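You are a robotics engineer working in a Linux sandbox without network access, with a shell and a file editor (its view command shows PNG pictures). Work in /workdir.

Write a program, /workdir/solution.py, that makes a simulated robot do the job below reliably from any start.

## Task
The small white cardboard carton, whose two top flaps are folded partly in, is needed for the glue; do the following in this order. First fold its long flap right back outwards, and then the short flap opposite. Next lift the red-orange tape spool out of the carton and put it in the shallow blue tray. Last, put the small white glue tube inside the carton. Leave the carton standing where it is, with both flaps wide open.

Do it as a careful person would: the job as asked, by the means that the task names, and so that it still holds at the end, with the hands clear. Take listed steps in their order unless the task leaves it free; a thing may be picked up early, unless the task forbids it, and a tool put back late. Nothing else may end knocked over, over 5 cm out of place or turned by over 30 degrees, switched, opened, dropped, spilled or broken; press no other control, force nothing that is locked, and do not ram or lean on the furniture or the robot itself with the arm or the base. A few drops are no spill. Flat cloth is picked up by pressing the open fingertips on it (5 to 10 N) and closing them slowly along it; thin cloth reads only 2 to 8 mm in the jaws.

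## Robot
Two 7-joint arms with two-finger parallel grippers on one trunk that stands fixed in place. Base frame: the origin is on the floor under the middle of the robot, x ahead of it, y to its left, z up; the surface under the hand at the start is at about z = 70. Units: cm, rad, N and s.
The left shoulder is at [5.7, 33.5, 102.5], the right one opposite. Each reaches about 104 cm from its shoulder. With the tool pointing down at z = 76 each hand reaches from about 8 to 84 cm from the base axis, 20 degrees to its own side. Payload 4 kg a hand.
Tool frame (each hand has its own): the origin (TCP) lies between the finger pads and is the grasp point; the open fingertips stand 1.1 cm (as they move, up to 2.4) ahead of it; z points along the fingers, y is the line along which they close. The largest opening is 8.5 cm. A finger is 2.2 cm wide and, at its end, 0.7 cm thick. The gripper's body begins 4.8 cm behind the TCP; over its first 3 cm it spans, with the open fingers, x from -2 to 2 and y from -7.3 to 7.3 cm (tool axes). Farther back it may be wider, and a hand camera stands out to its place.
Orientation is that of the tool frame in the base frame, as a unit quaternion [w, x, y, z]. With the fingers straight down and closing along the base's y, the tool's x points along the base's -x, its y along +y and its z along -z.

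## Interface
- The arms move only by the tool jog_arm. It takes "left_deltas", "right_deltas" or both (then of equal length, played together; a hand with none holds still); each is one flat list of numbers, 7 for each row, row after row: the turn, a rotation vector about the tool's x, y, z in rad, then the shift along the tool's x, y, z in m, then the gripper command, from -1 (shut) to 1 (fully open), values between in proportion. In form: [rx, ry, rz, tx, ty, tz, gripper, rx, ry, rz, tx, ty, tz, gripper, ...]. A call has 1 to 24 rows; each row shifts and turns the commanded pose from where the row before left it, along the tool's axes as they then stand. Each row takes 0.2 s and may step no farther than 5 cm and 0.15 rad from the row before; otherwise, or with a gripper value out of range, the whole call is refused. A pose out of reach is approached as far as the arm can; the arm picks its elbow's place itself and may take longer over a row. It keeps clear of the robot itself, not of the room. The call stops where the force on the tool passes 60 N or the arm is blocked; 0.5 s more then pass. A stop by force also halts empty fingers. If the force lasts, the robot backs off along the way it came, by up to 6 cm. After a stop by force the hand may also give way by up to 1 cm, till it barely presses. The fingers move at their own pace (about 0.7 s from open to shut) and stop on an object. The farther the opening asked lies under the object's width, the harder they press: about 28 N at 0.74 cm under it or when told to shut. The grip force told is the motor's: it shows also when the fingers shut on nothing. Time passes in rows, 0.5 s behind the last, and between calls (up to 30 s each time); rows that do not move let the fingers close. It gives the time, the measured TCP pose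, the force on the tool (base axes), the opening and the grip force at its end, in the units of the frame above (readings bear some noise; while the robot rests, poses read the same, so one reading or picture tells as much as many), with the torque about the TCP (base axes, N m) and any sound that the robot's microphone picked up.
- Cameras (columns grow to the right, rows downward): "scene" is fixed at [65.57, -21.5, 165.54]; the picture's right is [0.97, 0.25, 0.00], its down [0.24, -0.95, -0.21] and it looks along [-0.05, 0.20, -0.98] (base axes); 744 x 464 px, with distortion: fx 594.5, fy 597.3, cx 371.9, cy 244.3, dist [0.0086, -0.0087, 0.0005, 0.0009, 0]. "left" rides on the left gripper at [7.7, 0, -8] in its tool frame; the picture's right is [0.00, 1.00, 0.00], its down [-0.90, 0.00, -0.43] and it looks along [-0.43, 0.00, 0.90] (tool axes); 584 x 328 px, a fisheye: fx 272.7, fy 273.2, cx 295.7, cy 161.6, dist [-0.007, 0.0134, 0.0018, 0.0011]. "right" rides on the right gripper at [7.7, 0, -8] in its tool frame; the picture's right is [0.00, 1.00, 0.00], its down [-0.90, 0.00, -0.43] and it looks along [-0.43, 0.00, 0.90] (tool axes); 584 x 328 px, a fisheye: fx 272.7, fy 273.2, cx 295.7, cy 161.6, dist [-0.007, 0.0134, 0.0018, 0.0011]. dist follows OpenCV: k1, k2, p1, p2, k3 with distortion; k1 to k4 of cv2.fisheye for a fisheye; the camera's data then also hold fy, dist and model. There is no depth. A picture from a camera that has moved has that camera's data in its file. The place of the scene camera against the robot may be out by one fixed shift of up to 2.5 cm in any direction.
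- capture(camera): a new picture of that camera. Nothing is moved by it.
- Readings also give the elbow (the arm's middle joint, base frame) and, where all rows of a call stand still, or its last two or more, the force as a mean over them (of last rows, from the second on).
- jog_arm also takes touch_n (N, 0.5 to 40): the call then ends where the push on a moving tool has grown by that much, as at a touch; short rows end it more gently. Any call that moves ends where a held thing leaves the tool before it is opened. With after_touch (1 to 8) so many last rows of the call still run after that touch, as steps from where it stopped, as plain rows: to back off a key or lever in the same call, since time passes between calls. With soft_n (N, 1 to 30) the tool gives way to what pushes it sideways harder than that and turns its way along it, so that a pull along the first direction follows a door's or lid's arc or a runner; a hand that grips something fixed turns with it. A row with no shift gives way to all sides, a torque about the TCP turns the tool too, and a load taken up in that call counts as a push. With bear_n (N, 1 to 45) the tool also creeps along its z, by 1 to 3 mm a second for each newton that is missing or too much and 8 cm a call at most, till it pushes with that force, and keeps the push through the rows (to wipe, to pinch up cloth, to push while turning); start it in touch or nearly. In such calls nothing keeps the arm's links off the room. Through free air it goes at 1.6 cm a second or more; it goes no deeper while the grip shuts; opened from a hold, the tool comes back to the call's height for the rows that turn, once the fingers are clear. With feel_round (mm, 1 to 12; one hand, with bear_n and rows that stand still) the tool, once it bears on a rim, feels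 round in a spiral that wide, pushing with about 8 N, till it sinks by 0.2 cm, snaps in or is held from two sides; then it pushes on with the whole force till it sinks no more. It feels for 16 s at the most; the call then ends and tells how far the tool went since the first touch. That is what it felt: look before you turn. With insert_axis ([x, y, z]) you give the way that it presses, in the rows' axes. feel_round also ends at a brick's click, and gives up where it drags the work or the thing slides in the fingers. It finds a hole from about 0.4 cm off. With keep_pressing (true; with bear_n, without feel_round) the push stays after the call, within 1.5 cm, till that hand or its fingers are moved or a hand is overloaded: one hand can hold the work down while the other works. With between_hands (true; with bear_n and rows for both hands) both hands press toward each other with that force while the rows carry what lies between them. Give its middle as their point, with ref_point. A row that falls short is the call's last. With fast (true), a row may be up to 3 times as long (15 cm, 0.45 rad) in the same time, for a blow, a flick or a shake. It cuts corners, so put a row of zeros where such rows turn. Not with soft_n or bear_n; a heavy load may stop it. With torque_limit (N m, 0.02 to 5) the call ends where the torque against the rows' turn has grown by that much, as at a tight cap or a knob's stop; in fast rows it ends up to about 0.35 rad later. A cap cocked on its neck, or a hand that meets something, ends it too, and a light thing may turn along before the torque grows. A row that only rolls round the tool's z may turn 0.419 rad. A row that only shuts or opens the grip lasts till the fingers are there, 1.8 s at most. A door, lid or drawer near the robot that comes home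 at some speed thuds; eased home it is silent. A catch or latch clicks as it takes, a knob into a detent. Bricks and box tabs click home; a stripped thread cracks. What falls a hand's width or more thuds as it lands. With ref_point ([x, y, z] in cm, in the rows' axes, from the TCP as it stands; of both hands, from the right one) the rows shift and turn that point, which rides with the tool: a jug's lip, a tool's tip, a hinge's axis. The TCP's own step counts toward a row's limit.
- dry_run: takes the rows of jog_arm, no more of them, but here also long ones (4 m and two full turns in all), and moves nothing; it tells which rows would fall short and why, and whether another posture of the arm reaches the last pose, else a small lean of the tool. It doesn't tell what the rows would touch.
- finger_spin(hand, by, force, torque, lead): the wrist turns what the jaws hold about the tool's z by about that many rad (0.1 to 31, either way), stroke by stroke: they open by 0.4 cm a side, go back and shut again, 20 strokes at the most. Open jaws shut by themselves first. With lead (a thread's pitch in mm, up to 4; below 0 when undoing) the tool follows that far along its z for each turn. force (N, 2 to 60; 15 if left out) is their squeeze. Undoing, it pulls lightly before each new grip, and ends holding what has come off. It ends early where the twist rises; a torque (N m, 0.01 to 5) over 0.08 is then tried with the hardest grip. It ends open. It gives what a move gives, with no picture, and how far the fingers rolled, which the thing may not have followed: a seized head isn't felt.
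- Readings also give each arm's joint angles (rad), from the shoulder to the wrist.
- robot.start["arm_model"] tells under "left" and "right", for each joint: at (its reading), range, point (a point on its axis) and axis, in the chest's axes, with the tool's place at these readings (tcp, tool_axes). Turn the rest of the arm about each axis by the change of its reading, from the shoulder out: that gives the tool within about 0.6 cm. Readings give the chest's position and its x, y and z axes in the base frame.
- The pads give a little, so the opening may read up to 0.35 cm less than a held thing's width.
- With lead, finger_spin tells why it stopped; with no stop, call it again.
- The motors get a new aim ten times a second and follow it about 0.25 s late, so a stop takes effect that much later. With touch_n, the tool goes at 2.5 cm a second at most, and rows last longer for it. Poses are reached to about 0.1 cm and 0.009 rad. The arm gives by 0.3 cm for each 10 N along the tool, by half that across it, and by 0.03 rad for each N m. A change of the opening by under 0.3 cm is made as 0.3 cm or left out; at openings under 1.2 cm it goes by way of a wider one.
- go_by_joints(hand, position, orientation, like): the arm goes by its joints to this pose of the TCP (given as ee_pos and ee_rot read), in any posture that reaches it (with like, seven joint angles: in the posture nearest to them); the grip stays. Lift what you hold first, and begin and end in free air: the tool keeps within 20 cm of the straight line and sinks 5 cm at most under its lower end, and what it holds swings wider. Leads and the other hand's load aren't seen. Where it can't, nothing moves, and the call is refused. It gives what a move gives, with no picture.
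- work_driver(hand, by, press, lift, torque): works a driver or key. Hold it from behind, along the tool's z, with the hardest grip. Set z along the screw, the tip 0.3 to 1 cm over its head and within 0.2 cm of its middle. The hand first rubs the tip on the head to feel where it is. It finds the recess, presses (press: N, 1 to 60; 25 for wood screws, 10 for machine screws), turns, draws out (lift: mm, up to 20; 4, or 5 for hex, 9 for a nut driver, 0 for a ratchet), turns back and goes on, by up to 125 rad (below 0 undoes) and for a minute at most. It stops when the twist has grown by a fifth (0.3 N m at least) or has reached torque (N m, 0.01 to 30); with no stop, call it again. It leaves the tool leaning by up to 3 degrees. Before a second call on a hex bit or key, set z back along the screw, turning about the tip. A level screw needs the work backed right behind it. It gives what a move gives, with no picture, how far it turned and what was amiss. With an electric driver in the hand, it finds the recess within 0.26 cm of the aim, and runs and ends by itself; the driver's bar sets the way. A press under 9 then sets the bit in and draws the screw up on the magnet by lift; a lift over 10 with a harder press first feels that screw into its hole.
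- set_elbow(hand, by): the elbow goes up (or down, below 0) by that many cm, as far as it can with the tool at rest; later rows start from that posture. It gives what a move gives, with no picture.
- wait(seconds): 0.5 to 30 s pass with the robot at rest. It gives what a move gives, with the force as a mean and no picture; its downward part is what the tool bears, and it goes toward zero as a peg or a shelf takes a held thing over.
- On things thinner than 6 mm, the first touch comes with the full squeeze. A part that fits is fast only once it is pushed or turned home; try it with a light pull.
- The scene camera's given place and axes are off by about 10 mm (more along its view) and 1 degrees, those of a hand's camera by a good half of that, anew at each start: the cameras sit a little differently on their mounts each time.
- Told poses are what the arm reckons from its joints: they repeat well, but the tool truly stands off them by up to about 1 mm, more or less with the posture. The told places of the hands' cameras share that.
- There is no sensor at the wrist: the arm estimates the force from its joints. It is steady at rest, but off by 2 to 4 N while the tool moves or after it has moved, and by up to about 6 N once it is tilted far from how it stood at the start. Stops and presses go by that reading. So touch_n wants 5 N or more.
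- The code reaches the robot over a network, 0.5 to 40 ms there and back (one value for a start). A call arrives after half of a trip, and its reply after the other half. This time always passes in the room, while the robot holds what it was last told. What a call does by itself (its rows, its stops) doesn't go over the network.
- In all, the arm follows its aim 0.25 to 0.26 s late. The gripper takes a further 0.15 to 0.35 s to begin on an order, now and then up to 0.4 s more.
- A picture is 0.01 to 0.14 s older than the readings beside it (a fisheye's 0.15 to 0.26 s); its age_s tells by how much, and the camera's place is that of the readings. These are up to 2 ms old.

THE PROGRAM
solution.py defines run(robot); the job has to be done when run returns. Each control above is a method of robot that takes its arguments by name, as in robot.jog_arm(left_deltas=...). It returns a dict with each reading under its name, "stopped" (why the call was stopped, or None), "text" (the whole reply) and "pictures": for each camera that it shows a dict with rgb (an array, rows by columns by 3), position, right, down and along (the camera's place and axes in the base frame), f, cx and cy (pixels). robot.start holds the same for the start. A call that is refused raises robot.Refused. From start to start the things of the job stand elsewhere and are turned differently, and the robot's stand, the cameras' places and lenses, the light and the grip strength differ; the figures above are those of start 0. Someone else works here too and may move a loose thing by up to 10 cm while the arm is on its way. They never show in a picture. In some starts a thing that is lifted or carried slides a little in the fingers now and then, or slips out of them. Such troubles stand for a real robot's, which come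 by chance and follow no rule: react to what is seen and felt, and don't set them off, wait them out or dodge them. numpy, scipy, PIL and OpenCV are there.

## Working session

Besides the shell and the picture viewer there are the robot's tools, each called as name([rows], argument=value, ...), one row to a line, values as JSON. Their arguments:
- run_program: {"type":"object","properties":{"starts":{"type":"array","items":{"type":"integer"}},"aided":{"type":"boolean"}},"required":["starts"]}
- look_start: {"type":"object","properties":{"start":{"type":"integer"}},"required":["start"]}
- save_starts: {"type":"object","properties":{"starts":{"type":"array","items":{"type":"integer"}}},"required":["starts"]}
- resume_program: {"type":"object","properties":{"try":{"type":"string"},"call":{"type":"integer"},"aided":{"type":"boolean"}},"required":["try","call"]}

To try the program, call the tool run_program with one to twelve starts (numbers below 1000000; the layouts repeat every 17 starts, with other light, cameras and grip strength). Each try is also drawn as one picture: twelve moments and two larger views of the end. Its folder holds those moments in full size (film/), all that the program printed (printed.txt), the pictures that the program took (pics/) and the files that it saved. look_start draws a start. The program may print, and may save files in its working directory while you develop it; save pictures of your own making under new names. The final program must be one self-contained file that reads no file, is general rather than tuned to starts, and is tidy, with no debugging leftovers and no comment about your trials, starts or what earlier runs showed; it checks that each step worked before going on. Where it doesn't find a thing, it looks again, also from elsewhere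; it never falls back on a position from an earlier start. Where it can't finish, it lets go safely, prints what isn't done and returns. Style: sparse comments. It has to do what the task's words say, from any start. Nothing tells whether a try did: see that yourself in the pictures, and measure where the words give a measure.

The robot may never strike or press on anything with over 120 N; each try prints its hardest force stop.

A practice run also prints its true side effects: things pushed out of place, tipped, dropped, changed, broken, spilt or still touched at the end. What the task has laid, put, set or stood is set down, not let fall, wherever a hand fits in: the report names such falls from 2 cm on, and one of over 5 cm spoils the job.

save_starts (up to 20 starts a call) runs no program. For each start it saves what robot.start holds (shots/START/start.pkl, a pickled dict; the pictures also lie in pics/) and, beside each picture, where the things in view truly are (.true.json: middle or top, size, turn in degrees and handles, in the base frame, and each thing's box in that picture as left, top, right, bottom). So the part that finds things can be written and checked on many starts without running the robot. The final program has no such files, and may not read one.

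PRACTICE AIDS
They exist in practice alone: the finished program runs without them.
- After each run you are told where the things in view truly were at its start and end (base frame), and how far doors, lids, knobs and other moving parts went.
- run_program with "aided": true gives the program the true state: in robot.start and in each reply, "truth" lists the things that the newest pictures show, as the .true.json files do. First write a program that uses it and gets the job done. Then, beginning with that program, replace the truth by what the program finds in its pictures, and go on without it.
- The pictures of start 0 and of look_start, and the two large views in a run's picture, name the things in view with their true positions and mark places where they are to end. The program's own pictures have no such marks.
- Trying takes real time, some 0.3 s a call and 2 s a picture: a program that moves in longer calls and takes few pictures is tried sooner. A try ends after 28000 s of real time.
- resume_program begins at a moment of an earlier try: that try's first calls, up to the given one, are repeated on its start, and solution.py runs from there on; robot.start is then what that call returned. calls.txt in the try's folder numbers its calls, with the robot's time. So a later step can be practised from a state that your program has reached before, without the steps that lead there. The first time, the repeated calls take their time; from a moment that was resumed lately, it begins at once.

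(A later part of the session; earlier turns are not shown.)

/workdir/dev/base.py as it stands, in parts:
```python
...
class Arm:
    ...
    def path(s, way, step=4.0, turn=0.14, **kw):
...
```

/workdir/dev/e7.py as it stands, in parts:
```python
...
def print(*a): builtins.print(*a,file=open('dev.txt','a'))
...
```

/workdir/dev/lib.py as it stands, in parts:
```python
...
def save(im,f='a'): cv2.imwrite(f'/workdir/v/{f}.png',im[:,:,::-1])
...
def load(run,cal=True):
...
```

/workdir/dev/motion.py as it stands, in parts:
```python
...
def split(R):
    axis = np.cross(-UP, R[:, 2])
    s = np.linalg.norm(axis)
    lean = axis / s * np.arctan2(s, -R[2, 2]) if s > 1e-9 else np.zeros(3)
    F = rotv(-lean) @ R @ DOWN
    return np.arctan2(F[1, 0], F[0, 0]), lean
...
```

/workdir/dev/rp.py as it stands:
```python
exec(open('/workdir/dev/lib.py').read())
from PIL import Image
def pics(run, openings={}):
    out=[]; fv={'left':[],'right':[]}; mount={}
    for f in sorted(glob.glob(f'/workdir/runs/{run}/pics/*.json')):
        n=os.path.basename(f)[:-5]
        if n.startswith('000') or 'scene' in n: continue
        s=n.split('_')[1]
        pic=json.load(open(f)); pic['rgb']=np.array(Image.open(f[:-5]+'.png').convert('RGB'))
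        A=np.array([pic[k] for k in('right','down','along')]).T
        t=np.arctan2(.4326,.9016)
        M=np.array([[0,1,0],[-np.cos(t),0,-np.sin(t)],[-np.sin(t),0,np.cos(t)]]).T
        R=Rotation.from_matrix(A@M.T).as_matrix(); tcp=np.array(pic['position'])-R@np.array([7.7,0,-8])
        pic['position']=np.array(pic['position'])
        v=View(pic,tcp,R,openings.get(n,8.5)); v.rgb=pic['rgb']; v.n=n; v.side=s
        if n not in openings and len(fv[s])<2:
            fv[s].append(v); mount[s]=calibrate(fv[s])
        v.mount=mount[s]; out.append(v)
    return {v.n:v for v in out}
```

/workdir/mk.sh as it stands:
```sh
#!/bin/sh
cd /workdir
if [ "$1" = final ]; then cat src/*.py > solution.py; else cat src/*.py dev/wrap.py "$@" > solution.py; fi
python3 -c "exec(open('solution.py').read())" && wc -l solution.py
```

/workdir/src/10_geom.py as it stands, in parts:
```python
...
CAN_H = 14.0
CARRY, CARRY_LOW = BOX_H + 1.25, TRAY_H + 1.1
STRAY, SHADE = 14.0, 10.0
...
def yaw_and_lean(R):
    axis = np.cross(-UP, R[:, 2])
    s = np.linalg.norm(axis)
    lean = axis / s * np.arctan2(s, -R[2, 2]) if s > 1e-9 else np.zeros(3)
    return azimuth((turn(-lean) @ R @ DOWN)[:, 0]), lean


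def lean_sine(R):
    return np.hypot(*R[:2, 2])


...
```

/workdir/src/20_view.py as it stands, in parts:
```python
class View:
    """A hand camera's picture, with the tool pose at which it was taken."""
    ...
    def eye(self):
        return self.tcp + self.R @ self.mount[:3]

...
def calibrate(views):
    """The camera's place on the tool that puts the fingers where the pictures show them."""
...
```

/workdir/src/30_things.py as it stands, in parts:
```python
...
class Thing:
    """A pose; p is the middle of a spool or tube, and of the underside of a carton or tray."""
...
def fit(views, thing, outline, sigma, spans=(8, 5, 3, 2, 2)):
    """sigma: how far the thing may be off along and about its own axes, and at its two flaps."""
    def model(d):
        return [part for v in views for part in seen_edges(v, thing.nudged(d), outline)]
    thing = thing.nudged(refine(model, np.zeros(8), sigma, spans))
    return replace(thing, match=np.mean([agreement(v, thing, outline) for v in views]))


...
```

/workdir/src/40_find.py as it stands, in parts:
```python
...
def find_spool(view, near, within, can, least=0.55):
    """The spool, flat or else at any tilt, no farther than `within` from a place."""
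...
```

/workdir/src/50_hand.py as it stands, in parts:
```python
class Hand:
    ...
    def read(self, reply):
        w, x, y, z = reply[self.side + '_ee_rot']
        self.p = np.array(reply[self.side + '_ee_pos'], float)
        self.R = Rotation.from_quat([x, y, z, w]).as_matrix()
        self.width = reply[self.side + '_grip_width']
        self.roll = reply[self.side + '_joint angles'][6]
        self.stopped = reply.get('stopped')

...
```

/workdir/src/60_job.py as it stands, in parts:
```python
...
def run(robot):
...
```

run_program(starts=[730004,126,143,4002])

```text
start 730004: the program ran to its end; ended at 143 s after 91 calls; force stops 0; side effects: none; picture: runs/048_start730004/film.png
truly, at the start (base frame, cm): white box lid middle [73.0, 5.7, 76.8], turned to 125.0 degrees (shut 175.0, open 0.0); white box flap middle [73.0, 3.6, 75.9], turned to -125.0 degrees (shut -170.0, open 0.0); orange tape spool middle [73.0, 5.0, 71.4], turned -90.0 degrees; board tray top [65.6, -12.0, 70.2], turned 95.0 degrees; white glue tube middle [66.1, 6.1, 70.5], turned 74.0 degrees; white card box middle [73.0, 5.0, 72.1], turned 0.0 degrees; blue board tray middle [65.6, -12.0, 71.2], turned 95.0 degrees
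truly, at the end (base frame, cm): white box lid middle [73.2, 10.7, 74.2], turned to 0.9 degrees (shut 175.0, open 0.0); white box flap middle [73.1, 0.5, 74.2], turned to -0.6 degrees (shut -170.0, open 0.0); orange tape spool middle [65.5, -12.1, 71.5], turned -161.0 degrees; board tray top [65.6, -12.0, 70.2], turned 95.0 degrees; white glue tube middle [73.2, 5.0, 70.6], turned 180.0 degrees; white card box middle [73.1, 5.0, 72.1], turned 0.0 degrees; grey scrap tray middle [56.3, -60.2, 71.2], turned -90.0 degrees; steel alcohol dish middle [68.2, -55.2, 71.6], turned -90.0 degrees; sponge middle [68.0, -65.8, 71.6]
truly, parts that move: white box lid turns from 175 (shut) to 0 (open) degrees: 125 at the start, 0.9 to 125 on the way, 0.9 at the end; white box flap turns from -170 (shut) to 0 (open) degrees: -125 at the start, -125 to -0.6 on the way, -0.6 at the end
The job is done.

start 126: the program ran to its end; ended at 143 s after 89 calls; force stops 0; side effects: none; picture: runs/048_start126/film.png
truly, at the start (base frame, cm): white box lid middle [73.0, 5.7, 76.8], turned to 125.0 degrees (shut 175.0, open 0.0); white box flap middle [73.0, 3.6, 75.9], turned to -125.0 degrees (shut -170.0, open 0.0); orange tape spool middle [73.0, 5.0, 71.4], turned -90.0 degrees; board tray top [65.6, -12.0, 70.2], turned 95.0 degrees; white glue tube middle [66.1, 6.2, 70.5], turned 74.0 degrees; white card box middle [73.0, 5.0, 72.1], turned 0.0 degrees; blue board tray middle [65.6, -12.0, 71.2], turned 95.0 degrees
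truly, at the end (base frame, cm): white box lid middle [72.9, 10.6, 74.2], turned to 0.8 degrees (shut 175.0, open 0.0); white box flap middle [72.9, 0.4, 74.1], turned to -0.1 degrees (shut -170.0, open 0.0); orange tape spool middle [65.5, -12.0, 71.5], turned -160.0 degrees; board tray top [65.6, -12.0, 70.2], turned 95.0 degrees; white glue tube middle [73.0, 4.9, 70.6], turned -179.0 degrees; white card box middle [72.9, 4.9, 72.1], turned 0.0 degrees; grey scrap tray middle [56.3, -60.2, 71.2], turned -90.0 degrees; steel alcohol dish middle [68.2, -55.2, 71.6], turned -90.0 degrees; sponge middle [68.0, -65.8, 71.6]
truly, parts that move: white box lid turns from 175 (shut) to 0 (open) degrees: 125 at the start, 0.8 to 125 on the way, 0.8 at the end; white box flap turns from -170 (shut) to 0 (open) degrees: -125 at the start, -125 to -0.1 on the way, -0.1 at the end; pliers handle turns from 0 (shut) to 38 (open) degrees: 0 at the start, 0 to 0 on the way, 0 at the end; foil tape tail turns from 0 (shut) to 100 (open) degrees: -0.2 at the start, -0.2 to -0.2 on the way, -0.2 at the end; foil tape tail turns from 0 (shut) to 100 (open) degrees: -0.2 at the start, -0.2 to -0.2 on the way, -0.2 at the end; foil tape tail turns from 0 (shut) to 100 (open) degrees: 0.2 at the start, 0.2 to 0.2 on the way, 0.2 at the end; curved tweezers arm turns from 0 (shut) to 4 (open) degrees: -0 at the start, -0 to -0 on the way, -0 at the end
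The job is done.

start 143: the program ran to its end; ended at 143 s after 91 calls; force stops 0; side effects: none; picture: runs/048_start143/film.png
truly, at the start (base frame, cm): white box lid middle [73.0, 5.7, 76.8], turned to 125.0 degrees (shut 175.0, open 0.0); white box flap middle [73.0, 3.6, 75.9], turned to -125.0 degrees (shut -170.0, open 0.0); orange tape spool middle [73.0, 5.0, 71.4], turned -90.0 degrees; board tray top [65.6, -12.0, 70.2], turned 95.0 degrees; white glue tube middle [66.1, 6.1, 70.5], turned 74.0 degrees; white card box middle [73.0, 5.0, 72.1], turned 0.0 degrees; blue board tray middle [65.6, -12.0, 71.2], turned 95.0 degrees; empty red can middle [81.6, 50.4, 76.8], turned -132.0 degrees; white backlight panel middle [91.7, 37.6, 71.3], turned -128.0 degrees
truly, at the end (base frame, cm): white box lid middle [79.6, 5.7, 74.2], turned to 0.8 degrees (shut 175.0, open 0.0); white box flap middle [80.6, -4.5, 74.3], turned to -3.7 degrees (shut -170.0, open 0.0); orange tape spool middle [65.9, -12.0, 71.5], turned -161.0 degrees; board tray top [65.6, -12.0, 70.2], turned 95.0 degrees; white glue tube middle [80.3, 0.0, 70.6], turned -174.0 degrees; white card box middle [80.2, 0.0, 72.1], turned 5.0 degrees; grey scrap tray middle [56.3, -60.2, 71.2], turned -90.0 degrees; steel alcohol dish middle [68.2, -55.2, 71.6], turned -90.0 degrees; sponge middle [68.0, -65.8, 71.6]; blue phone cover middle [57.5, -74.5, 71.1], turned 0.0 degrees
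truly, parts that move: white box lid turns from 175 (shut) to 0 (open) degrees: 125 at the start, 0.8 to 125 on the way, 0.8 at the end; white box flap turns from -170 (shut) to 0 (open) degrees: -125 at the start, -125 to -3.7 on the way, -3.7 at the end; pliers handle turns from 0 (shut) to 38 (open) degrees: 0 at the start, 0 to 0 on the way, 0 at the end
The job is done.

start 4002: the program ran to its end; ended at 231 s after 138 calls; force stops 0; side effects: none; picture: runs/048_start4002/film.png
truly, at the start (base frame, cm): white box lid middle [73.0, 5.7, 76.8], turned to 125.0 degrees (shut 175.0, open 0.0); white box flap middle [73.0, 3.6, 75.9], turned to -125.0 degrees (shut -170.0, open 0.0); orange tape spool middle [73.0, 5.0, 71.4], turned -90.0 degrees; board tray top [65.6, -12.0, 70.2], turned 95.0 degrees; white glue tube middle [66.1, 6.1, 70.5], turned 74.0 degrees; white card box middle [73.0, 5.0, 72.1], turned 0.0 degrees; blue board tray middle [65.6, -12.0, 71.2], turned 95.0 degrees; empty red can middle [81.6, 50.4, 76.8], turned -132.0 degrees
truly, at the end (base frame, cm): white box lid middle [73.0, 10.6, 74.2], turned to 1.7 degrees (shut 175.0, open 0.0); white box flap middle [73.0, 0.4, 74.1], turned to -0.1 degrees (shut -170.0, open 0.0); orange tape spool middle [65.3, -11.9, 71.5], turned -162.0 degrees; board tray top [65.6, -12.0, 70.2], turned 95.0 degrees; white glue tube middle [73.1, 4.8, 70.6], turned 179.0 degrees; white card box middle [73.0, 4.9, 72.1], turned 0.0 degrees; grey scrap tray middle [56.3, -60.2, 71.2], turned -90.0 degrees; steel alcohol dish middle [68.2, -55.2, 71.6], turned -90.0 degrees; sponge middle [68.0, -65.8, 71.6]
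truly, parts that move: white box lid turns from 175 (shut) to 0 (open) degrees: 125 at the start, 1.7 to 125 on the way, 1.7 at the end; white box flap turns from -170 (shut) to 0 (open) degrees: -125 at the start, -125 to -0.1 on the way, -0.1 at the end; foil tape tail turns from 0 (shut) to 100 (open) degrees: -0.2 at the start, -0.2 to -0.2 on the way, -0.2 at the end; foil tape tail turns from 0 (shut) to 100 (open) degrees: 0.2 at the start, 0.2 to 0.2 on the way, 0.2 at the end
The job is done.
```

run_program(starts=[91001,91002,91003,91004,91005,91006,91007,91008,91009,91010,91011,91012])

```text
start 91001: the program ran to its end; ended at 211 s after 123 calls; force stops 0; side effects: none; picture: runs/049_start91001/film.png
truly, at the start (base frame, cm): white box lid middle [73.0, -4.3, 76.8], turned to 125.0 degrees (shut 175.0, open 0.0); white box flap middle [73.0, -6.4, 75.9], turned to -125.0 degrees (shut -170.0, open 0.0); orange tape spool middle [73.0, -5.0, 71.4], turned -90.0 degrees; board tray top [71.9, -19.3, 70.2], turned 15.0 degrees; white glue tube middle [66.3, 31.3, 70.5], turned -103.0 degrees; white card box middle [73.0, -5.0, 72.1], turned 0.0 degrees; blue board tray middle [71.9, -19.3, 71.2], turned 15.0 degrees
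truly, at the end (base frame, cm): white box lid middle [78.3, 1.9, 74.1], turned to -0.0 degrees (shut 175.0, open 0.0); white box flap middle [78.8, -8.2, 74.2], turned to -1.5 degrees (shut -170.0, open 0.0); orange tape spool middle [71.9, -19.1, 71.5], turned -90.0 degrees; board tray top [71.9, -19.3, 70.2], turned 15.0 degrees; white glue tube middle [78.6, -3.4, 70.7], turned -175.0 degrees; white card box middle [78.6, -3.7, 72.1], turned 3.0 degrees; grey scrap tray middle [56.3, -70.2, 71.2], turned -90.0 degrees; steel alcohol dish middle [68.2, -65.2, 71.6], turned -90.0 degrees
truly, parts that move: white box lid turns from 175 (shut) to 0 (open) degrees: 125 at the start, -0 to 125 on the way, -0 at the end; white box flap turns from -170 (shut) to 0 (open) degrees: -125 at the start, -125 to -1.5 on the way, -1.5 at the end; pliers handle turns from 0 (shut) to 38 (open) degrees: 0 at the start, 0 to 0 on the way, 0 at the end; foil tape tail turns from 0 (shut) to 100 (open) degrees: -0.2 at the start, -0.2 to -0.2 on the way, -0.2 at the end; curved tweezers arm turns from 0 (shut) to 4 (open) degrees: -0 at the start, -0 to -0 on the way, -0 at the end
The job is done.

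start 91002: the program ran to its end; ended at 135 s after 86 calls; force stops 0; side effects: none; picture: runs/049_start91002/film.png
truly, at the start (base frame, cm): white box lid middle [78.0, 5.7, 76.8], turned to 125.0 degrees (shut 175.0, open 0.0); white box flap middle [78.0, 3.6, 75.9], turned to -125.0 degrees (shut -170.0, open 0.0); orange tape spool middle [78.0, 5.0, 71.4], turned -90.0 degrees; board tray top [62.6, -37.2, 70.2], turned -67.0 degrees; white glue tube middle [68.4, 20.6, 70.5], turned 166.0 degrees; white card box middle [78.0, 5.0, 72.1], turned 0.0 degrees; blue board tray middle [62.6, -37.2, 71.2], turned -67.0 degrees
truly, at the end (base frame, cm): white box lid middle [78.0, 10.7, 74.3], turned to 3.5 degrees (shut 175.0, open 0.0); white box flap middle [78.0, 0.6, 74.3], turned to -3.6 degrees (shut -170.0, open 0.0); orange tape spool middle [61.5, -34.3, 71.5], turned -51.0 degrees; board tray top [62.6, -37.2, 70.2], turned -67.0 degrees; white glue tube middle [78.0, 5.0, 70.6], turned -178.0 degrees; white card box middle [78.0, 5.1, 72.1], turned 0.0 degrees; blue board tray middle [62.6, -37.2, 71.2], turned -67.0 degrees; grey scrap tray middle [61.3, -60.2, 71.2], turned -90.0 degrees; steel alcohol dish middle [73.2, -55.2, 71.6], turned -90.0 degrees
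truly, parts that move: white box lid turns from 175 (shut) to 0 (open) degrees: 125 at the start, 3.5 to 125 on the way, 3.5 at the end; white box flap turns from -170 (shut) to 0 (open) degrees: -125 at the start, -125 to -3.6 on the way, -3.6 at the end; pliers handle turns from 0 (shut) to 38 (open) degrees: 0 at the start, 0 to 0 on the way, 0 at the end; foil tape tail turns from 0 (shut) to 100 (open) degrees: -0.2 at the start, -0.2 to -0.2 on the way, -0.2 at the end; foil tape tail turns from 0 (shut) to 100 (open) degrees: 0.2 at the start, 0.2 to 0.2 on the way, 0.2 at the end; curved tweezers arm turns from 0 (shut) to 4 (open) degrees: -0 at the start, -0 to -0 on the way, -0 at the end; foil tape tail turns from 0 (shut) to 100 (open) degrees: -0.2 at the start, -0.2 to -0.2 on the way, -0.2 at the end
The job is done.

start 91003: the program ran to its end; ended at 155 s after 104 calls; force stops 0; side effects: none; picture: runs/049_start91003/film.png
truly, at the start (base frame, cm): white box lid middle [73.0, -4.3, 76.8], turned to 125.0 degrees (shut 175.0, open 0.0); white box flap middle [73.0, -6.4, 75.9], turned to -125.0 degrees (shut -170.0, open 0.0); orange tape spool middle [73.0, -5.0, 71.4], turned -90.0 degrees; board tray top [73.2, -33.8, 70.2], turned 113.0 degrees; white glue tube middle [57.3, 21.2, 70.5], turned -19.0 degrees; white card box middle [73.0, -5.0, 72.1], turned 0.0 degrees; blue board tray middle [73.2, -33.8, 71.2], turned 113.0 degrees
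truly, at the end (base frame, cm): white box lid middle [73.1, 0.6, 74.3], turned to 2.3 degrees (shut 175.0, open 0.0); white box flap middle [73.1, -9.6, 74.2], turned to -0.6 degrees (shut -170.0, open 0.0); orange tape spool middle [73.5, -34.0, 71.5], turned -90.0 degrees; board tray top [73.2, -33.8, 70.2], turned 113.0 degrees; white glue tube middle [73.0, -5.2, 70.6], turned 0.0 degrees; white card box middle [73.1, -5.1, 72.1], turned 0.0 degrees; grey scrap tray middle [56.3, -70.2, 71.2], turned -90.0 degrees; blue board tray middle [73.2, -33.8, 71.2], turned 113.0 degrees; steel alcohol dish middle [68.2, -65.2, 71.6], turned -90.0 degrees
truly, parts that move: white box lid turns from 175 (shut) to 0 (open) degrees: 125 at the start, 2.3 to 125 on the way, 2.3 at the end; white box flap turns from -170 (shut) to 0 (open) degrees: -125 at the start, -125 to -0.6 on the way, -0.6 at the end; pliers handle turns from 0 (shut) to 38 (open) degrees: 0 at the start, 0 to 0 on the way, 0 at the end; foil tape tail turns from 0 (shut) to 100 (open) degrees: -0.2 at the start, -0.2 to -0.2 on the way, -0.2 at the end; foil tape tail turns from 0 (shut) to 100 (open) degrees: -0.2 at the start, -0.2 to -0.2 on the way, -0.2 at the end; foil tape tail turns from 0 (shut) to 100 (open) degrees: 0.2 at the start, 0.2 to 0.2 on the way, 0.2 at the end; curved tweezers arm turns from 0 (shut) to 4 (open) degrees: -0 at the start, -0 to -0 on the way, -0 at the end
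The job is done.

start 91004: the program ran to its end; ended at 209 s after 144 calls; force stops 0; side effects: tape spool tipped; picture: runs/049_start91004/film.png
truly, at the start (base frame, cm): white box lid middle [73.0, 0.7, 76.8], turned to 125.0 degrees (shut 175.0, open 0.0); white box flap middle [73.0, -1.4, 75.9], turned to -125.0 degrees (shut -170.0, open 0.0); orange tape spool middle [73.0, 0.0, 71.4], turned -90.0 degrees; board tray top [70.4, -19.2, 70.2], turned -171.0 degrees; white glue tube middle [73.1, 27.2, 70.5], turned 59.0 degrees; white card box middle [73.0, 0.0, 72.1], turned 0.0 degrees; blue board tray middle [70.4, -19.2, 71.2], turned -171.0 degrees
truly, at the end (base frame, cm): white box lid middle [82.3, 6.6, 74.2], turned to 1.6 degrees (shut 175.0, open 0.0); white box flap middle [83.2, -3.5, 74.2], turned to -2.3 degrees (shut -170.0, open 0.0); orange tape spool middle [70.3, -19.5, 71.5], turned 137.0 degrees; board tray top [70.4, -19.2, 70.2], turned -171.0 degrees; white glue tube middle [82.9, 1.1, 70.6], turned 4.0 degrees; white card box middle [82.8, 1.0, 72.1], turned 5.0 degrees; grey scrap tray middle [56.3, -65.2, 71.2], turned -90.0 degrees; steel alcohol dish middle [68.2, -60.2, 71.6], turned -90.0 degrees
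truly, parts that move: white box lid turns from 175 (shut) to 0 (open) degrees: 125 at the start, 1.6 to 125 on the way, 1.6 at the end; white box flap turns from -170 (shut) to 0 (open) degrees: -125 at the start, -125 to -2.3 on the way, -2.3 at the end; pliers handle turns from 0 (shut) to 38 (open) degrees: 0 at the start, 0 to 0 on the way, 0 at the end
The job is done.

start 91005: the program ran to its end; ended at 136 s after 87 calls; force stops 0; side effects: none; picture: runs/049_start91005/film.png
truly, at the start (base frame, cm): white box lid middle [73.0, 0.7, 76.8], turned to 125.0 degrees (shut 175.0, open 0.0); white box flap middle [73.0, -1.4, 75.9], turned to -125.0 degrees (shut -170.0, open 0.0); orange tape spool middle [73.0, 0.0, 71.4], turned -90.0 degrees; board tray top [58.5, -13.9, 70.2], turned 175.0 degrees; white glue tube middle [57.9, 40.6, 70.5], turned 124.0 degrees; white card box middle [73.0, 0.0, 72.1], turned 0.0 degrees; blue board tray middle [58.5, -13.9, 71.2], turned 175.0 degrees
truly, at the end (base frame, cm): white box lid middle [73.1, 5.6, 74.3], turned to 2.4 degrees (shut 175.0, open 0.0); white box flap middle [73.2, -4.6, 74.2], turned to -2.7 degrees (shut -170.0, open 0.0); orange tape spool middle [58.5, -13.5, 71.5], turned -160.0 degrees; board tray top [58.5, -13.9, 70.2], turned 175.0 degrees; white glue tube middle [73.3, 0.0, 70.6], turned -180.0 degrees; white card box middle [73.1, 0.0, 72.1], turned 0.0 degrees; grey scrap tray middle [56.3, -65.2, 71.2], turned -90.0 degrees; steel alcohol dish middle [68.2, -60.2, 71.6], turned -90.0 degrees; blue board tray middle [58.5, -13.9, 71.2], turned 175.0 degrees
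truly, parts that move: white box lid turns from 175 (shut) to 0 (open) degrees: 125 at the start, 2.4 to 125 on the way, 2.4 at the end; white box flap turns from -170 (shut) to 0 (open) degrees: -125 at the start, -125 to -2.7 on the way, -2.7 at the end; pliers handle turns from 0 (shut) to 38 (open) degrees: 0 at the start, 0 to 0 on the way, 0 at the end
The job is done.

start 91006: the program ran to its end; ended at 162 s after 106 calls; force stops 0; side effects: none; picture: runs/049_start91006/film.png
truly, at the start (base frame, cm): white box lid middle [73.0, 5.7, 76.8], turned to 125.0 degrees (shut 175.0, open 0.0); white box flap middle [73.0, 3.6, 75.9], turned to -125.0 degrees (shut -170.0, open 0.0); board tray top [74.2, -18.8, 70.2], turned 60.0 degrees; white glue tube middle [60.6, 45.8, 70.5], turned -52.0 degrees; white card box middle [73.0, 5.0, 72.1], turned 0.0 degrees; blue board tray middle [74.2, -18.8, 71.2], turned 60.0 degrees
truly, at the end (base frame, cm): white box lid middle [73.1, 10.5, 74.3], turned to 3.5 degrees (shut 175.0, open 0.0); white box flap middle [73.2, 0.4, 74.2], turned to -2.5 degrees (shut -170.0, open 0.0); orange tape spool middle [75.5, -19.6, 71.5], turned -169.0 degrees; board tray top [75.1, -19.3, 70.2], turned 57.0 degrees; white glue tube middle [73.2, 5.0, 70.6], turned 0.0 degrees; white card box middle [73.1, 4.9, 72.1], turned 0.0 degrees; grey scrap tray middle [56.3, -60.2, 71.2], turned -90.0 degrees; steel alcohol dish middle [68.2, -55.2, 71.6], turned -90.0 degrees; sponge middle [68.0, -65.8, 71.6]; blue phone cover middle [57.5, -74.5, 71.1], turned 0.0 degrees
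truly, parts that move: white box lid turns from 175 (shut) to 0 (open) degrees: 125 at the start, 3.5 to 125 on the way, 3.5 at the end; white box flap turns from -170 (shut) to 0 (open) degrees: -125 at the start, -125 to -2.5 on the way, -2.5 at the end; pliers handle turns from 0 (shut) to 38 (open) degrees: 0 at the start, 0 to 0 on the way, 0 at the end; foil tape tail turns from 0 (shut) to 100 (open) degrees: -0.2 at the start, -0.2 to -0.2 on the way, -0.2 at the end; foil tape tail turns from 0 (shut) to 100 (open) degrees: -0.2 at the start, -0.2 to -0.2 on the way, -0.2 at the end; foil tape tail turns from 0 (shut) to 100 (open) degrees: 0.2 at the start, 0.2 to 0.2 on the way, 0.2 at the end; curved tweezers arm turns from 0 (shut) to 4 (open) degrees: -0 at the start, -0 to -0 on the way, -0 at the end
The job is done.

start 91007: the program ran to its end; ended at 176 s after 125 calls; force stops 0; side effects: none; picture: runs/049_start91007/film.png
truly, at the start (base frame, cm): white box lid middle [73.0, -4.3, 76.8], turned to 125.0 degrees (shut 175.0, open 0.0); white box flap middle [73.0, -6.4, 75.9], turned to -125.0 degrees (shut -170.0, open 0.0); orange tape spool middle [73.0, -5.0, 71.4], turned -90.0 degrees; board tray top [62.8, -38.5, 70.2], turned 17.0 degrees; white glue tube middle [59.0, 12.3, 70.5], turned 14.0 degrees; white card box middle [73.0, -5.0, 72.1], turned 0.0 degrees; blue board tray middle [62.8, -38.5, 71.2], turned 17.0 degrees; empty red can middle [81.6, 40.4, 76.8], turned -132.0 degrees
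truly, at the end (base frame, cm): white box lid middle [73.0, 0.6, 74.3], turned to 2.5 degrees (shut 175.0, open 0.0); white box flap middle [72.9, -9.6, 74.2], turned to -0.6 degrees (shut -170.0, open 0.0); orange tape spool middle [62.5, -38.5, 71.5], turned -86.0 degrees; board tray top [62.8, -38.5, 70.2], turned 17.0 degrees; white glue tube middle [72.9, -5.0, 70.6], turned -2.0 degrees; white card box middle [73.0, -5.0, 72.1], turned 0.0 degrees; blue board tray middle [62.8, -38.5, 71.2], turned 17.0 degrees; grey scrap tray middle [56.3, -70.2, 71.2], turned -90.0 degrees; steel alcohol dish middle [68.2, -65.2, 71.6], turned -90.0 degrees
truly, parts that move: white box lid turns from 175 (shut) to 0 (open) degrees: 125 at the start, 2.5 to 125 on the way, 2.5 at the end; white box flap turns from -170 (shut) to 0 (open) degrees: -125 at the start, -125 to -0.6 on the way, -0.6 at the end
The job is done.

start 91008: the program ran to its end; ended at 145 s after 91 calls; force stops 0; side effects: none; picture: runs/049_start91008/film.png
truly, at the start (base frame, cm): white box lid middle [73.0, 5.7, 76.8], turned to 125.0 degrees (shut 175.0, open 0.0); white box flap middle [73.0, 3.6, 75.9], turned to -125.0 degrees (shut -170.0, open 0.0); orange tape spool middle [73.0, 5.0, 71.4], turned -90.0 degrees; board tray top [65.6, -12.0, 70.2], turned 95.0 degrees; white glue tube middle [66.1, 6.1, 70.5], turned 74.0 degrees; white card box middle [73.0, 5.0, 72.1], turned 0.0 degrees; blue board tray middle [65.6, -12.0, 71.2], turned 95.0 degrees
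truly, at the end (base frame, cm): white box lid middle [73.0, 10.6, 74.3], turned to 2.9 degrees (shut 175.0, open 0.0); white box flap middle [73.0, 0.4, 74.2], turned to -1.4 degrees (shut -170.0, open 0.0); orange tape spool middle [65.4, -12.0, 71.5], turned -161.0 degrees; board tray top [65.6, -12.0, 70.2], turned 95.0 degrees; white glue tube middle [73.1, 4.9, 70.6], turned 180.0 degrees; white card box middle [73.0, 5.0, 72.1], turned 0.0 degrees; grey scrap tray middle [56.3, -60.2, 71.2], turned -90.0 degrees; steel alcohol dish middle [68.2, -55.2, 71.6], turned -90.0 degrees; sponge middle [68.0, -65.8, 71.6]
truly, parts that move: white box lid turns from 175 (shut) to 0 (open) degrees: 125 at the start, 2.9 to 125 on the way, 2.9 at the end; white box flap turns from -170 (shut) to 0 (open) degrees: -125 at the start, -125 to -1.4 on the way, -1.4 at the end; pliers handle turns from 0 (shut) to 38 (open) degrees: 0 at the start, 0 to 0 on the way, 0 at the end
The job is done.

start 91009: the program ran to its end; ended at 151 s after 102 calls; force stops 0; side effects: none; picture: runs/049_start91009/film.png
truly, at the start (base frame, cm): white box lid middle [68.0, 0.7, 76.8], turned to 125.0 degrees (shut 175.0, open 0.0); white box flap middle [68.0, -1.4, 75.9], turned to -125.0 degrees (shut -170.0, open 0.0); orange tape spool middle [68.0, 0.0, 71.4], turned -90.0 degrees; board tray top [69.2, -30.8, 70.2], turned 153.0 degrees; white glue tube middle [52.0, 22.7, 70.5], turned -29.0 degrees; white card box middle [68.0, 0.0, 72.1], turned 0.0 degrees; blue board tray middle [69.2, -30.8, 71.2], turned 153.0 degrees
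truly, at the end (base frame, cm): white box lid middle [68.0, 5.6, 74.3], turned to 2.8 degrees (shut 175.0, open 0.0); white box flap middle [68.0, -4.5, 74.2], turned to -2.3 degrees (shut -170.0, open 0.0); orange tape spool middle [69.0, -31.0, 71.5], turned -90.0 degrees; board tray top [69.2, -30.8, 70.2], turned 153.0 degrees; white glue tube middle [67.8, -0.1, 70.6], turned 0.0 degrees; white card box middle [68.0, 0.0, 72.1], turned 0.0 degrees; grey scrap tray middle [51.3, -65.2, 71.2], turned -90.0 degrees; steel alcohol dish middle [63.2, -60.2, 71.6], turned -90.0 degrees; blue board tray middle [69.2, -30.8, 71.2], turned 153.0 degrees; empty red can middle [76.6, 45.4, 76.8], turned -132.0 degrees; sponge middle [63.0, -70.8, 71.6]
truly, parts that move: white box lid turns from 175 (shut) to 0 (open) degrees: 125 at the start, 2.8 to 125 on the way, 2.8 at the end; white box flap turns from -170 (shut) to 0 (open) degrees: -125 at the start, -125 to -2.3 on the way, -2.3 at the end; pliers handle turns from 0 (shut) to 38 (open) degrees: 0 at the start, 0 to 0 on the way, 0 at the end
The job is done.

start 91010: the program ran to its end; ended at 130 s after 83 calls; force stops 0; side effects: none; picture: runs/049_start91010/film.png
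truly, at the start (base frame, cm): white box lid middle [68.0, -4.3, 76.8], turned to 125.0 degrees (shut 175.0, open 0.0); white box flap middle [68.0, -6.4, 75.9], turned to -125.0 degrees (shut -170.0, open 0.0); orange tape spool middle [68.0, -5.0, 71.4], turned -90.0 degrees; board tray top [52.5, -31.1, 70.2], turned 122.0 degrees; white glue tube middle [49.8, 25.6, 70.5], turned -15.0 degrees; white card box middle [68.0, -5.0, 72.1], turned 0.0 degrees; blue board tray middle [52.5, -31.1, 71.2], turned 122.0 degrees; empty red can middle [76.6, 40.4, 76.8], turned -132.0 degrees; white backlight panel middle [86.7, 27.6, 71.3], turned -128.0 degrees; small ivory phone shell middle [87.9, 25.1, 70.9], turned -95.0 degrees; white tablet back cover middle [88.1, 32.2, 70.7], turned -89.0 degrees
truly, at the end (base frame, cm): white box lid middle [68.0, 0.7, 74.2], turned to 1.7 degrees (shut 175.0, open 0.0); white box flap middle [68.0, -9.5, 74.2], turned to -1.4 degrees (shut -170.0, open 0.0); orange tape spool middle [53.1, -30.6, 71.5], turned -90.0 degrees; board tray top [52.5, -31.1, 70.2], turned 122.0 degrees; white glue tube middle [67.9, -5.0, 70.6], turned 0.0 degrees; white card box middle [68.0, -5.0, 72.1], turned 0.0 degrees; blue board tray middle [52.5, -31.1, 71.2], turned 122.0 degrees; grey scrap tray middle [51.3, -70.2, 71.2], turned -90.0 degrees; empty red can middle [76.6, 40.4, 76.8], turned -132.0 degrees; steel alcohol dish middle [63.2, -65.2, 71.6], turned -90.0 degrees
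truly, parts that move: white box lid turns from 175 (shut) to 0 (open) degrees: 125 at the start, 1.7 to 125 on the way, 1.7 at the end; white box flap turns from -170 (shut) to 0 (open) degrees: -125 at the start, -125 to -1.4 on the way, -1.4 at the end; curved tweezers arm turns from 0 (shut) to 4 (open) degrees: -0 at the start, -0 to -0 on the way, -0 at the end
The job is done.

start 91011: the program ran to its end; ended at 219 s after 127 calls; force stops 0; side effects: none; picture: runs/049_start91011/film.png
truly, at the start (base frame, cm): white box lid middle [73.0, 0.7, 76.8], turned to 125.0 degrees (shut 175.0, open 0.0); white box flap middle [73.0, -1.4, 75.9], turned to -125.0 degrees (shut -170.0, open 0.0); orange tape spool middle [73.0, 0.0, 71.4], turned -90.0 degrees; board tray top [65.7, -31.3, 70.2], turned 131.0 degrees; white glue tube middle [62.6, 6.4, 70.5], turned -134.0 degrees; white card box middle [73.0, 0.0, 72.1], turned 0.0 degrees; blue board tray middle [65.7, -31.3, 71.2], turned 131.0 degrees
truly, at the end (base frame, cm): white box lid middle [73.1, 5.5, 74.2], turned to 0.3 degrees (shut 175.0, open 0.0); white box flap middle [73.0, -4.6, 74.2], turned to -0.3 degrees (shut -170.0, open 0.0); orange tape spool middle [65.8, -31.5, 71.5], turned -178.0 degrees; board tray top [65.7, -31.3, 70.2], turned 131.0 degrees; white glue tube middle [72.7, 0.0, 70.6], turned 179.0 degrees; white card box middle [73.0, -0.1, 72.1], turned 0.0 degrees; blue board tray middle [65.7, -31.3, 71.2], turned 131.0 degrees; grey scrap tray middle [56.3, -65.2, 71.2], turned -90.0 degrees; steel alcohol dish middle [68.2, -60.2, 71.6], turned -90.0 degrees
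truly, parts that move: white box lid turns from 175 (shut) to 0 (open) degrees: 125 at the start, 0.3 to 125 on the way, 0.3 at the end; white box flap turns from -170 (shut) to 0 (open) degrees: -125 at the start, -125 to -0.3 on the way, -0.3 at the end; pliers handle turns from 0 (shut) to 38 (open) degrees: 0 at the start, 0 to 0 on the way, 0 at the end; foil tape tail turns from 0 (shut) to 100 (open) degrees: -0.2 at the start, -0.2 to -0.2 on the way, -0.2 at the end; foil tape tail turns from 0 (shut) to 100 (open) degrees: -0.2 at the start, -0.2 to -0.2 on the way, -0.2 at the end; foil tape tail turns from 0 (shut) to 100 (open) degrees: 0.2 at the start, 0.2 to 0.2 on the way, 0.2 at the end; curved tweezers arm turns from 0 (shut) to 4 (open) degrees: -0 at the start, -0 to -0 on the way, -0 at the end
The job is done.

start 91012: the program ran to its end; ended at 155 s after 101 calls; force stops 0; side effects: none; picture: runs/049_start91012/film.png
truly, at the start (base frame, cm): white box lid middle [68.0, 0.7, 76.8], turned to 125.0 degrees (shut 175.0, open 0.0); white box flap middle [68.0, -1.4, 75.9], turned to -125.0 degrees (shut -170.0, open 0.0); orange tape spool middle [68.0, 0.0, 71.4], turned -90.0 degrees; board tray top [61.9, -19.1, 70.2], turned -63.0 degrees; white glue tube middle [67.2, 23.7, 70.5], turned -59.0 degrees; white card box middle [68.0, 0.0, 72.1], turned 0.0 degrees; blue board tray middle [61.9, -19.1, 71.2], turned -63.0 degrees; empty red can middle [76.6, 45.4, 76.8], turned -132.0 degrees
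truly, at the end (base frame, cm): white box lid middle [68.0, 5.6, 74.3], turned to 3.3 degrees (shut 175.0, open 0.0); white box flap middle [68.0, -4.5, 74.2], turned to -3.0 degrees (shut -170.0, open 0.0); orange tape spool middle [62.1, -19.1, 71.5], turned -90.0 degrees; board tray top [61.9, -19.1, 70.2], turned -63.0 degrees; white glue tube middle [68.0, 0.1, 70.6], turned 1.0 degrees; white card box middle [68.0, 0.0, 72.1], turned 0.0 degrees; grey scrap tray middle [51.3, -65.2, 71.2], turned -90.0 degrees; steel alcohol dish middle [63.2, -60.2, 71.6], turned -90.0 degrees; blue board tray middle [61.9, -19.1, 71.2], turned -63.0 degrees; empty red can middle [76.6, 45.4, 76.8], turned -132.0 degrees; sponge middle [63.0, -70.8, 71.6]
truly, parts that move: white box lid turns from 175 (shut) to 0 (open) degrees: 125 at the start, 3.3 to 125 on the way, 3.3 at the end; white box flap turns from -170 (shut) to 0 (open) degrees: -125 at the start, -125 to -3 on the way, -3 at the end
The job is done.
```

```bash
cd /workdir && for r in 049_start91004 049_start91006; do ls runs/$r/pics/*.png | xargs -n1 basename | tr '\n' ' '; echo; done; python3 - <<'E'
from PIL import Image, ImageDraw
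import glob,os
rows=[]
for r,sl in (('049_start91004',slice(7,16)),('049_start91006',slice(7,13))):
    fs=[f for f in sorted(glob.glob(f'/workdir/runs/{r}/pics/*.png')) if not os.path.basename(f).startswith('000')][sl]
    for f in fs:
        im=Image.open(f).convert('RGB').resize((438,246)); ImageDraw.Draw(im).text((4,4),r[9:]+' '+os.path.basename(f),fill=(255,255,0)); rows.append(im)
W=Image.new('RGB',(438*3,246*5))
for i,im in enumerate(rows): W.paste(im,(438*(i%3),246*(i//3)))
W.save('/workdir/v/a.png')
E
```

```text
000_left.png 000_right.png 000_scene.png 005_left.png 010_right.png 015_right.png 020_right.png 030_right.png 033_right.png 041_right.png 044_right.png 060_right.png 066_right.png 080_right.png 084_right.png 096_right.png 104_right.png 113_right.png 120_left.png 123_left.png 137_left.png 141_left.png 154_left.png 158_left.png 170_left.png 
000_left.png 000_right.png 000_scene.png 005_left.png 010_right.png 015_right.png 020_right.png 030_right.png 034_right.png 041_right.png 045_right.png 065_right.png 068_right.png 076_right.png 083_left.png 086_left.png 099_left.png 103_left.png 116_left.png 126_left.png 
```

View /workdir/v/a.png

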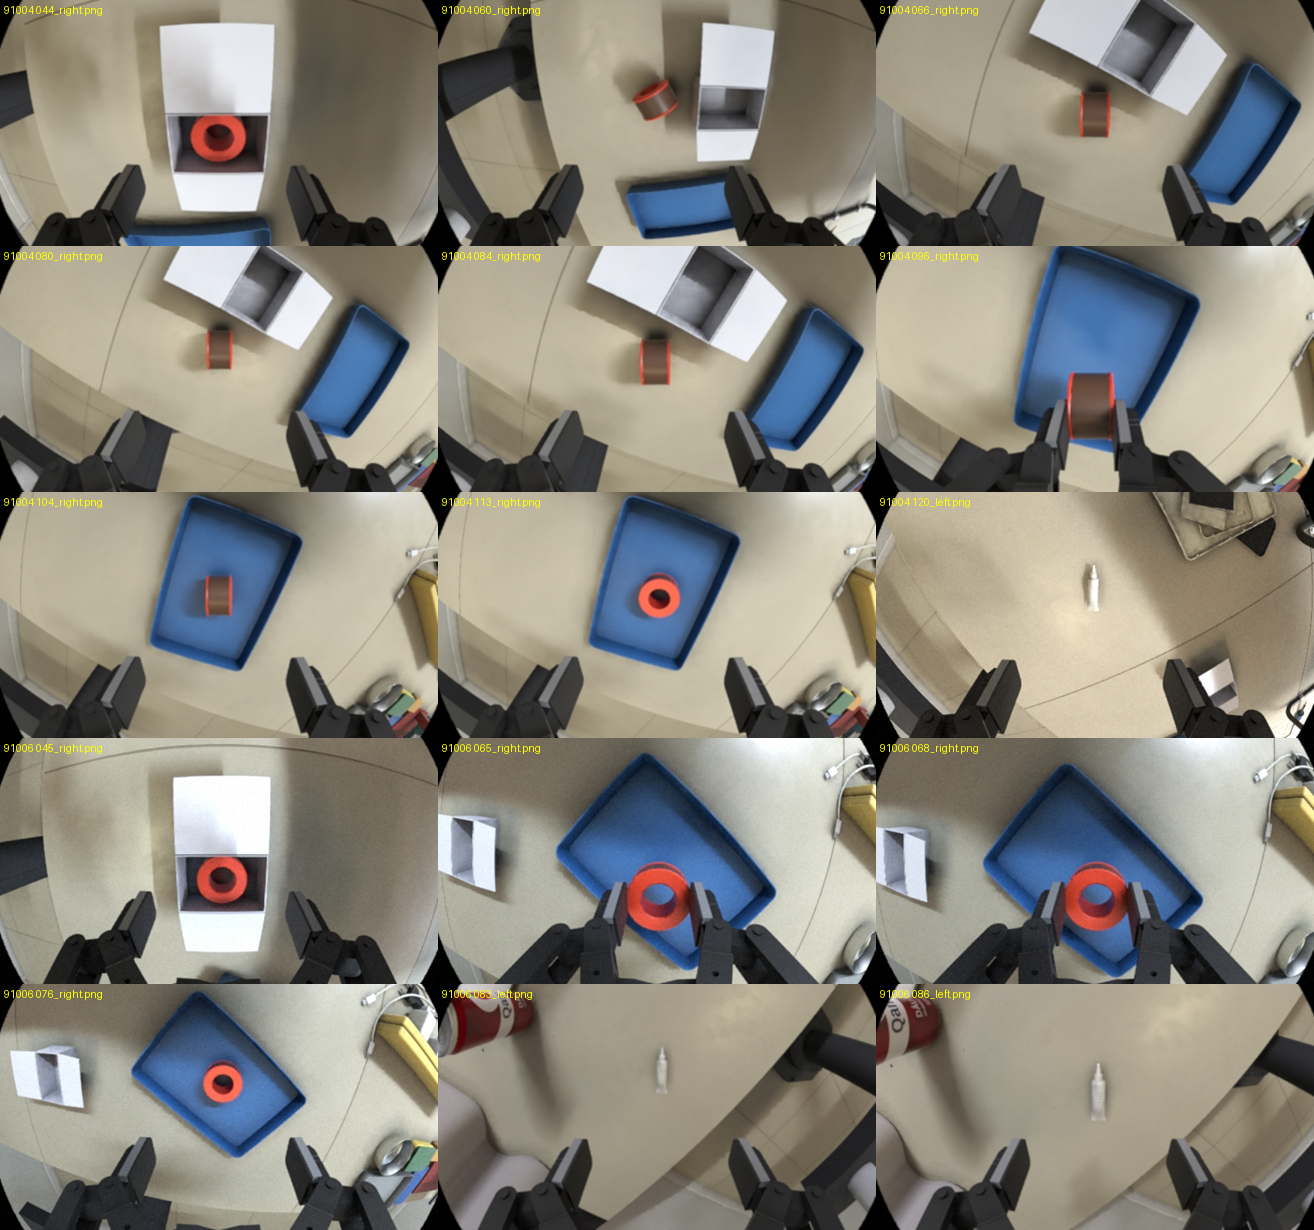

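```bash
cd /workdir && sed -n 34,96p runs/049_start91004/calls.txt | awk '{printf "%s:%s:%s ", $1,$2,substr($4,1,4)}'; echo; cat dev/rim.py; cat > /tmp/a.py <<'E'
exec(open('/workdir/dev/rp.py').read())
V=pics('049_start91004',{n:8.4 for n in '020_right 030_right 033_right 041_right 096_right'.split()})
for n in '060_right 066_right 080_right 084_right 104_right 113_right'.split():
    v=V[n]; s=find_spool(v,v.tcp,14,np.zeros((0,3))); print(n,v.tcp.round(1),round(np.degrees(yaw_and_lean(v.R)[0])),s.p.round(1),s.R[:,2].round(2),round(s.match,2))
E
python3 /tmp/a.py
```

```text
34:55.0:jog_ 35:56.0:wait 36:56.0:capt 37:58.4:jog_ 38:59.7:jog_ 39:62.1:jog_ 40:63.2:jog_ 41:65.3:jog_ 42:66.4:jog_ 43:67.9:jog_ 44:69.6:jog_ 45:70.3:jog_ 46:71.2:jog_ 47:72.4:jog_ 48:73.4:wait 49:73.4:capt 50:75.0:jog_ 51:77.4:jog_ 52:78.3:jog_ 53:79.3:wait 54:79.3:capt 55:81.2:jog_ 56:82.5:jog_ 57:83.3:jog_ 58:84.0:jog_ 59:87.5:jog_ 60:89.4:jog_ 61:90.6:jog_ 62:91.3:jog_ 63:92.0:jog_ 64:93.4:jog_ 65:94.4:wait 66:94.4:capt 67:96.0:jog_ 68:97.0:wait 69:97.0:capt 70:98.8:jog_ 71:100.2:jog_ 72:100.9:jog_ 73:101.6:jog_ 74:104.9:jog_ 75:106.5:jog_ 76:107.6:jog_ 77:110.0:jog_ 78:111.0:wait 79:111.0:capt 80:112.2:jog_ 81:114.5:jog_ 82:115.6:jog_ 83:116.8:jog_ 84:118.2:jog_ 85:119.2:wait 86:119.2:capt 87:121.4:jog_ 88:124.4:jog_ 89:126.1:jog_ 90:127.0:jog_ 91:128.0:jog_ 92:129.0:wait 93:129.1:capt 94:134.9:jog_ 95:137.6:jog_ 96:142.5:jog_ 


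def _tilt(job):
    for e in LOG[::-1][:1]:
        t = e['truth']; t = t.get('things', t) if isinstance(t, dict) else t
        s = [x for x in t or [] if 'spool' in x['name']]
        if s: return s[0]['tilt'], np.array(s[0]['centre'])
    return np.nan, np.full(3, np.nan)
def _exp(job):
    global resting_spool
    hand = job.hand_for(job.tray.p); out = open('rim.txt', 'a')
    for kind, d, h in CASES:
        spool = job.locate_spool(hand, Thing(job.tray.p, np.eye(3))); before = _tilt(job)[0]
        for _ in range(3):
            hand, held = job.stray_spool(spool)
            if held is not None: break
            spool = job.locate_spool(hand, spool)
        if held is None: continue
        grasp = (held.p - hand.p) @ hand.R
        if kind == 'tray':
            ref = job.tray
            side = job.tray.across * np.sign(job.tray.across @ (job.carton.p - job.tray.p))
            goal, R = at_height(job.tray.p + side * (TRAY_W / 2 + d), h + 1.3) - hand.R @ grasp, hand.R
        else:
            ref = job.carton; R = tool(hand.facing(ref.p, ref.across))
            goal = at_height(ref.p + ref.axis * np.sign(ref.local(hand.shoulder)[0]) * (BOX_L / 2 + d), h + 1.3) - R @ grasp
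        ok = job.carry(hand, [(at_height(hand.p, goal[2] - TABLE), hand.R), (goal, R)])
        hand.grip(WIDE); hand.rise(13)
        spool = job.locate_spool(hand, Thing(goal, np.eye(3))); fell = _tilt(job); n = len(LOG)
        rs = resting_spool
        def once(*a):
            global resting_spool
            resting_spool = rs; return spool
        resting_spool = once
        if job.in_tray(spool.p) and spool.tilt < LEANING: resting_spool = rs
        else: job.move_spool()
        print(kind, 'h', h, 'd', d, 'held' if ok else 'SLIP', 'turned', abs(fell[0] - before), ref.local(fell[1])[:2].round(1), 'end', abs(_tilt(job)[0] - before), 'looks', n, len(LOG), file=out, flush=True)
    raise Failed('harness end')
Job.stow_tube = _exp
CASES = [('carton', d, 5.5) for d in (1.9, 1.4, -1., -1.5, .9, -.5)] + [('tray', d, 3.6) for d in (-1.2, -.6, .6, 1.2)]
060_right [65.  -0.  86.1] -90 [64.9  0.4 72.3] [ 0.49 -0.87 -0.01] 0.95
066_right [64.9  0.4 82.8] -150 [65.1  0.3 72.3] [-0.47  0.88 -0.01] 0.95
080_right [65.2  0.3 86.1] -151 [65.2  0.2 72.3] [ 0.48 -0.88  0.01] 0.96
084_right [65.2  0.2 82.7] -151 [65.1  0.2 72.3] [ 0.49 -0.87  0.03] 0.98
104_right [ 70.7 -19.1  86. ] -151 [ 70.7 -19.1  72.4] [-0.47  0.88  0.  ] 0.97
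113_right [ 70.7 -19.1  86.1] -152 [ 70.5 -19.5  71.4] [0. 0. 1.] 0.73
```

```bash
cd /workdir && cat > /tmp/s.py <<'E'
exec(open('/workdir/dev/rp.py').read())
from multiprocessing import Pool
def mk(f,op):
    pic=json.load(open(f)); pic['rgb']=np.array(Image.open(f[:-5]+'.png').convert('RGB'))
    A=np.array([pic[k] for k in('right','down','along')]).T
    t=np.arctan2(.4326,.9016)
    M=np.array([[0,1,0],[-np.cos(t),0,-np.sin(t)],[-np.sin(t),0,np.cos(t)]]).T
    R=Rotation.from_matrix(A@M.T).as_matrix(); tcp=np.array(pic['position'])-R@np.array([7.7,0,-8])
    pic['position']=np.array(pic['position']); return View(pic,tcp,R,op)
def one(run):
    fs=[f for f in sorted(glob.glob(f'/workdir/runs/{run}/pics/*.json')) if not os.path.basename(f).startswith('000') and 'scene' not in f]
    for f in fs[7:]:
        v=mk(f,4.25)
        if v.tcp[2]<81 and v.blue.mean()>.08 and (v.orange[170:260,230:360]>.1).mean()>.2:
            side=f.split('_')[-1]; ref=[g for g in fs[:2] if g.endswith(side)][0]
            v.mount=calibrate([mk(ref,8.5)]); v.clear=v.lens.astype(np.float32)
            best=max((fit([v],Thing(v.tcp+v.R@np.array([x,0,z]),np.eye(3)),spool_outline,[1,1,1,.1,.1,0,0,0],(10,7,5,3,2)) for z in (1.5,2.2,3,3.6) for x in (-.5,0,.5)),key=lambda s:s.match)
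            return run[4:][5:],((best.p-v.tcp)@v.R).round(2).tolist(),round(best.p[2]-v.tcp[2],2),round(np.degrees(best.tilt)),round(best.match,2),round(np.degrees(np.arcsin(lean_sine(v.R))))
if __name__=='__main__':
    runs=[r for r in sorted(os.listdir('/workdir/runs')) if r[:3] in ('037','038','044','045','047','048','049')]
    with Pool(2) as p: R=[r for r in p.map(one,runs) if r]
    R.sort(key=lambda r:r[2]); print(len(R),'median',np.median([r[2] for r in R]))
    for r in R[:12]: print(*r)
    print([r for r in R if r[0]=='91006'])
E
OMP_NUM_THREADS=1 timeout 575 python3 /tmp/s.py
```

```text
73 median -2.19
91006 [-0.94, -0.05, 3.4] -3.53 4 0.81 15
5202 [-0.15, -0.0, 3.13] -3.13 2 0.8 0
198 [-0.16, 0.01, 2.72] -2.72 3 0.81 1
91001 [-0.22, -0.0, 2.62] -2.62 2 0.79 0
730006 [-0.22, -0.01, 2.55] -2.56 2 0.71 0
194 [-0.75, -0.01, 2.37] -2.49 2 0.71 15
4002 [-0.68, -0.01, 2.34] -2.44 1 0.73 15
195 [-0.15, 0.03, 2.44] -2.44 2 0.8 0
4001 [-0.11, -0.01, 2.39] -2.39 1 0.75 0
4008 [-0.99, 0.0, 2.13] -2.35 0 0.75 27
143 [-0.59, -0.01, 2.27] -2.34 3 0.8 14
91002 [-1.02, 0.02, 2.11] -2.34 2 0.72 26
[('91006', [-0.94, -0.05, 3.4], np.float64(-3.53), 4, np.float64(0.81), 15)]
```

```bash
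cd /workdir && sed -i 's/CARRY, CARRY_LOW = BOX_H + 1.25, TRAY_H + 1.1/CARRY, CARRY_LOW = BOX_H + 1.25, TRAY_H + 1.4/' src/10_geom.py && ./mk.sh final && diff dev/solution_048.py solution.py; cp solution.py dev/solution_050.py; rm -rf dev/src_bak6; cp -r src dev/src_bak6
```

```text
1271 solution.py
44c44
< CARRY, CARRY_LOW = BOX_H + 1.25, TRAY_H + 1.1
---
> CARRY, CARRY_LOW = BOX_H + 1.25, TRAY_H + 1.4
```

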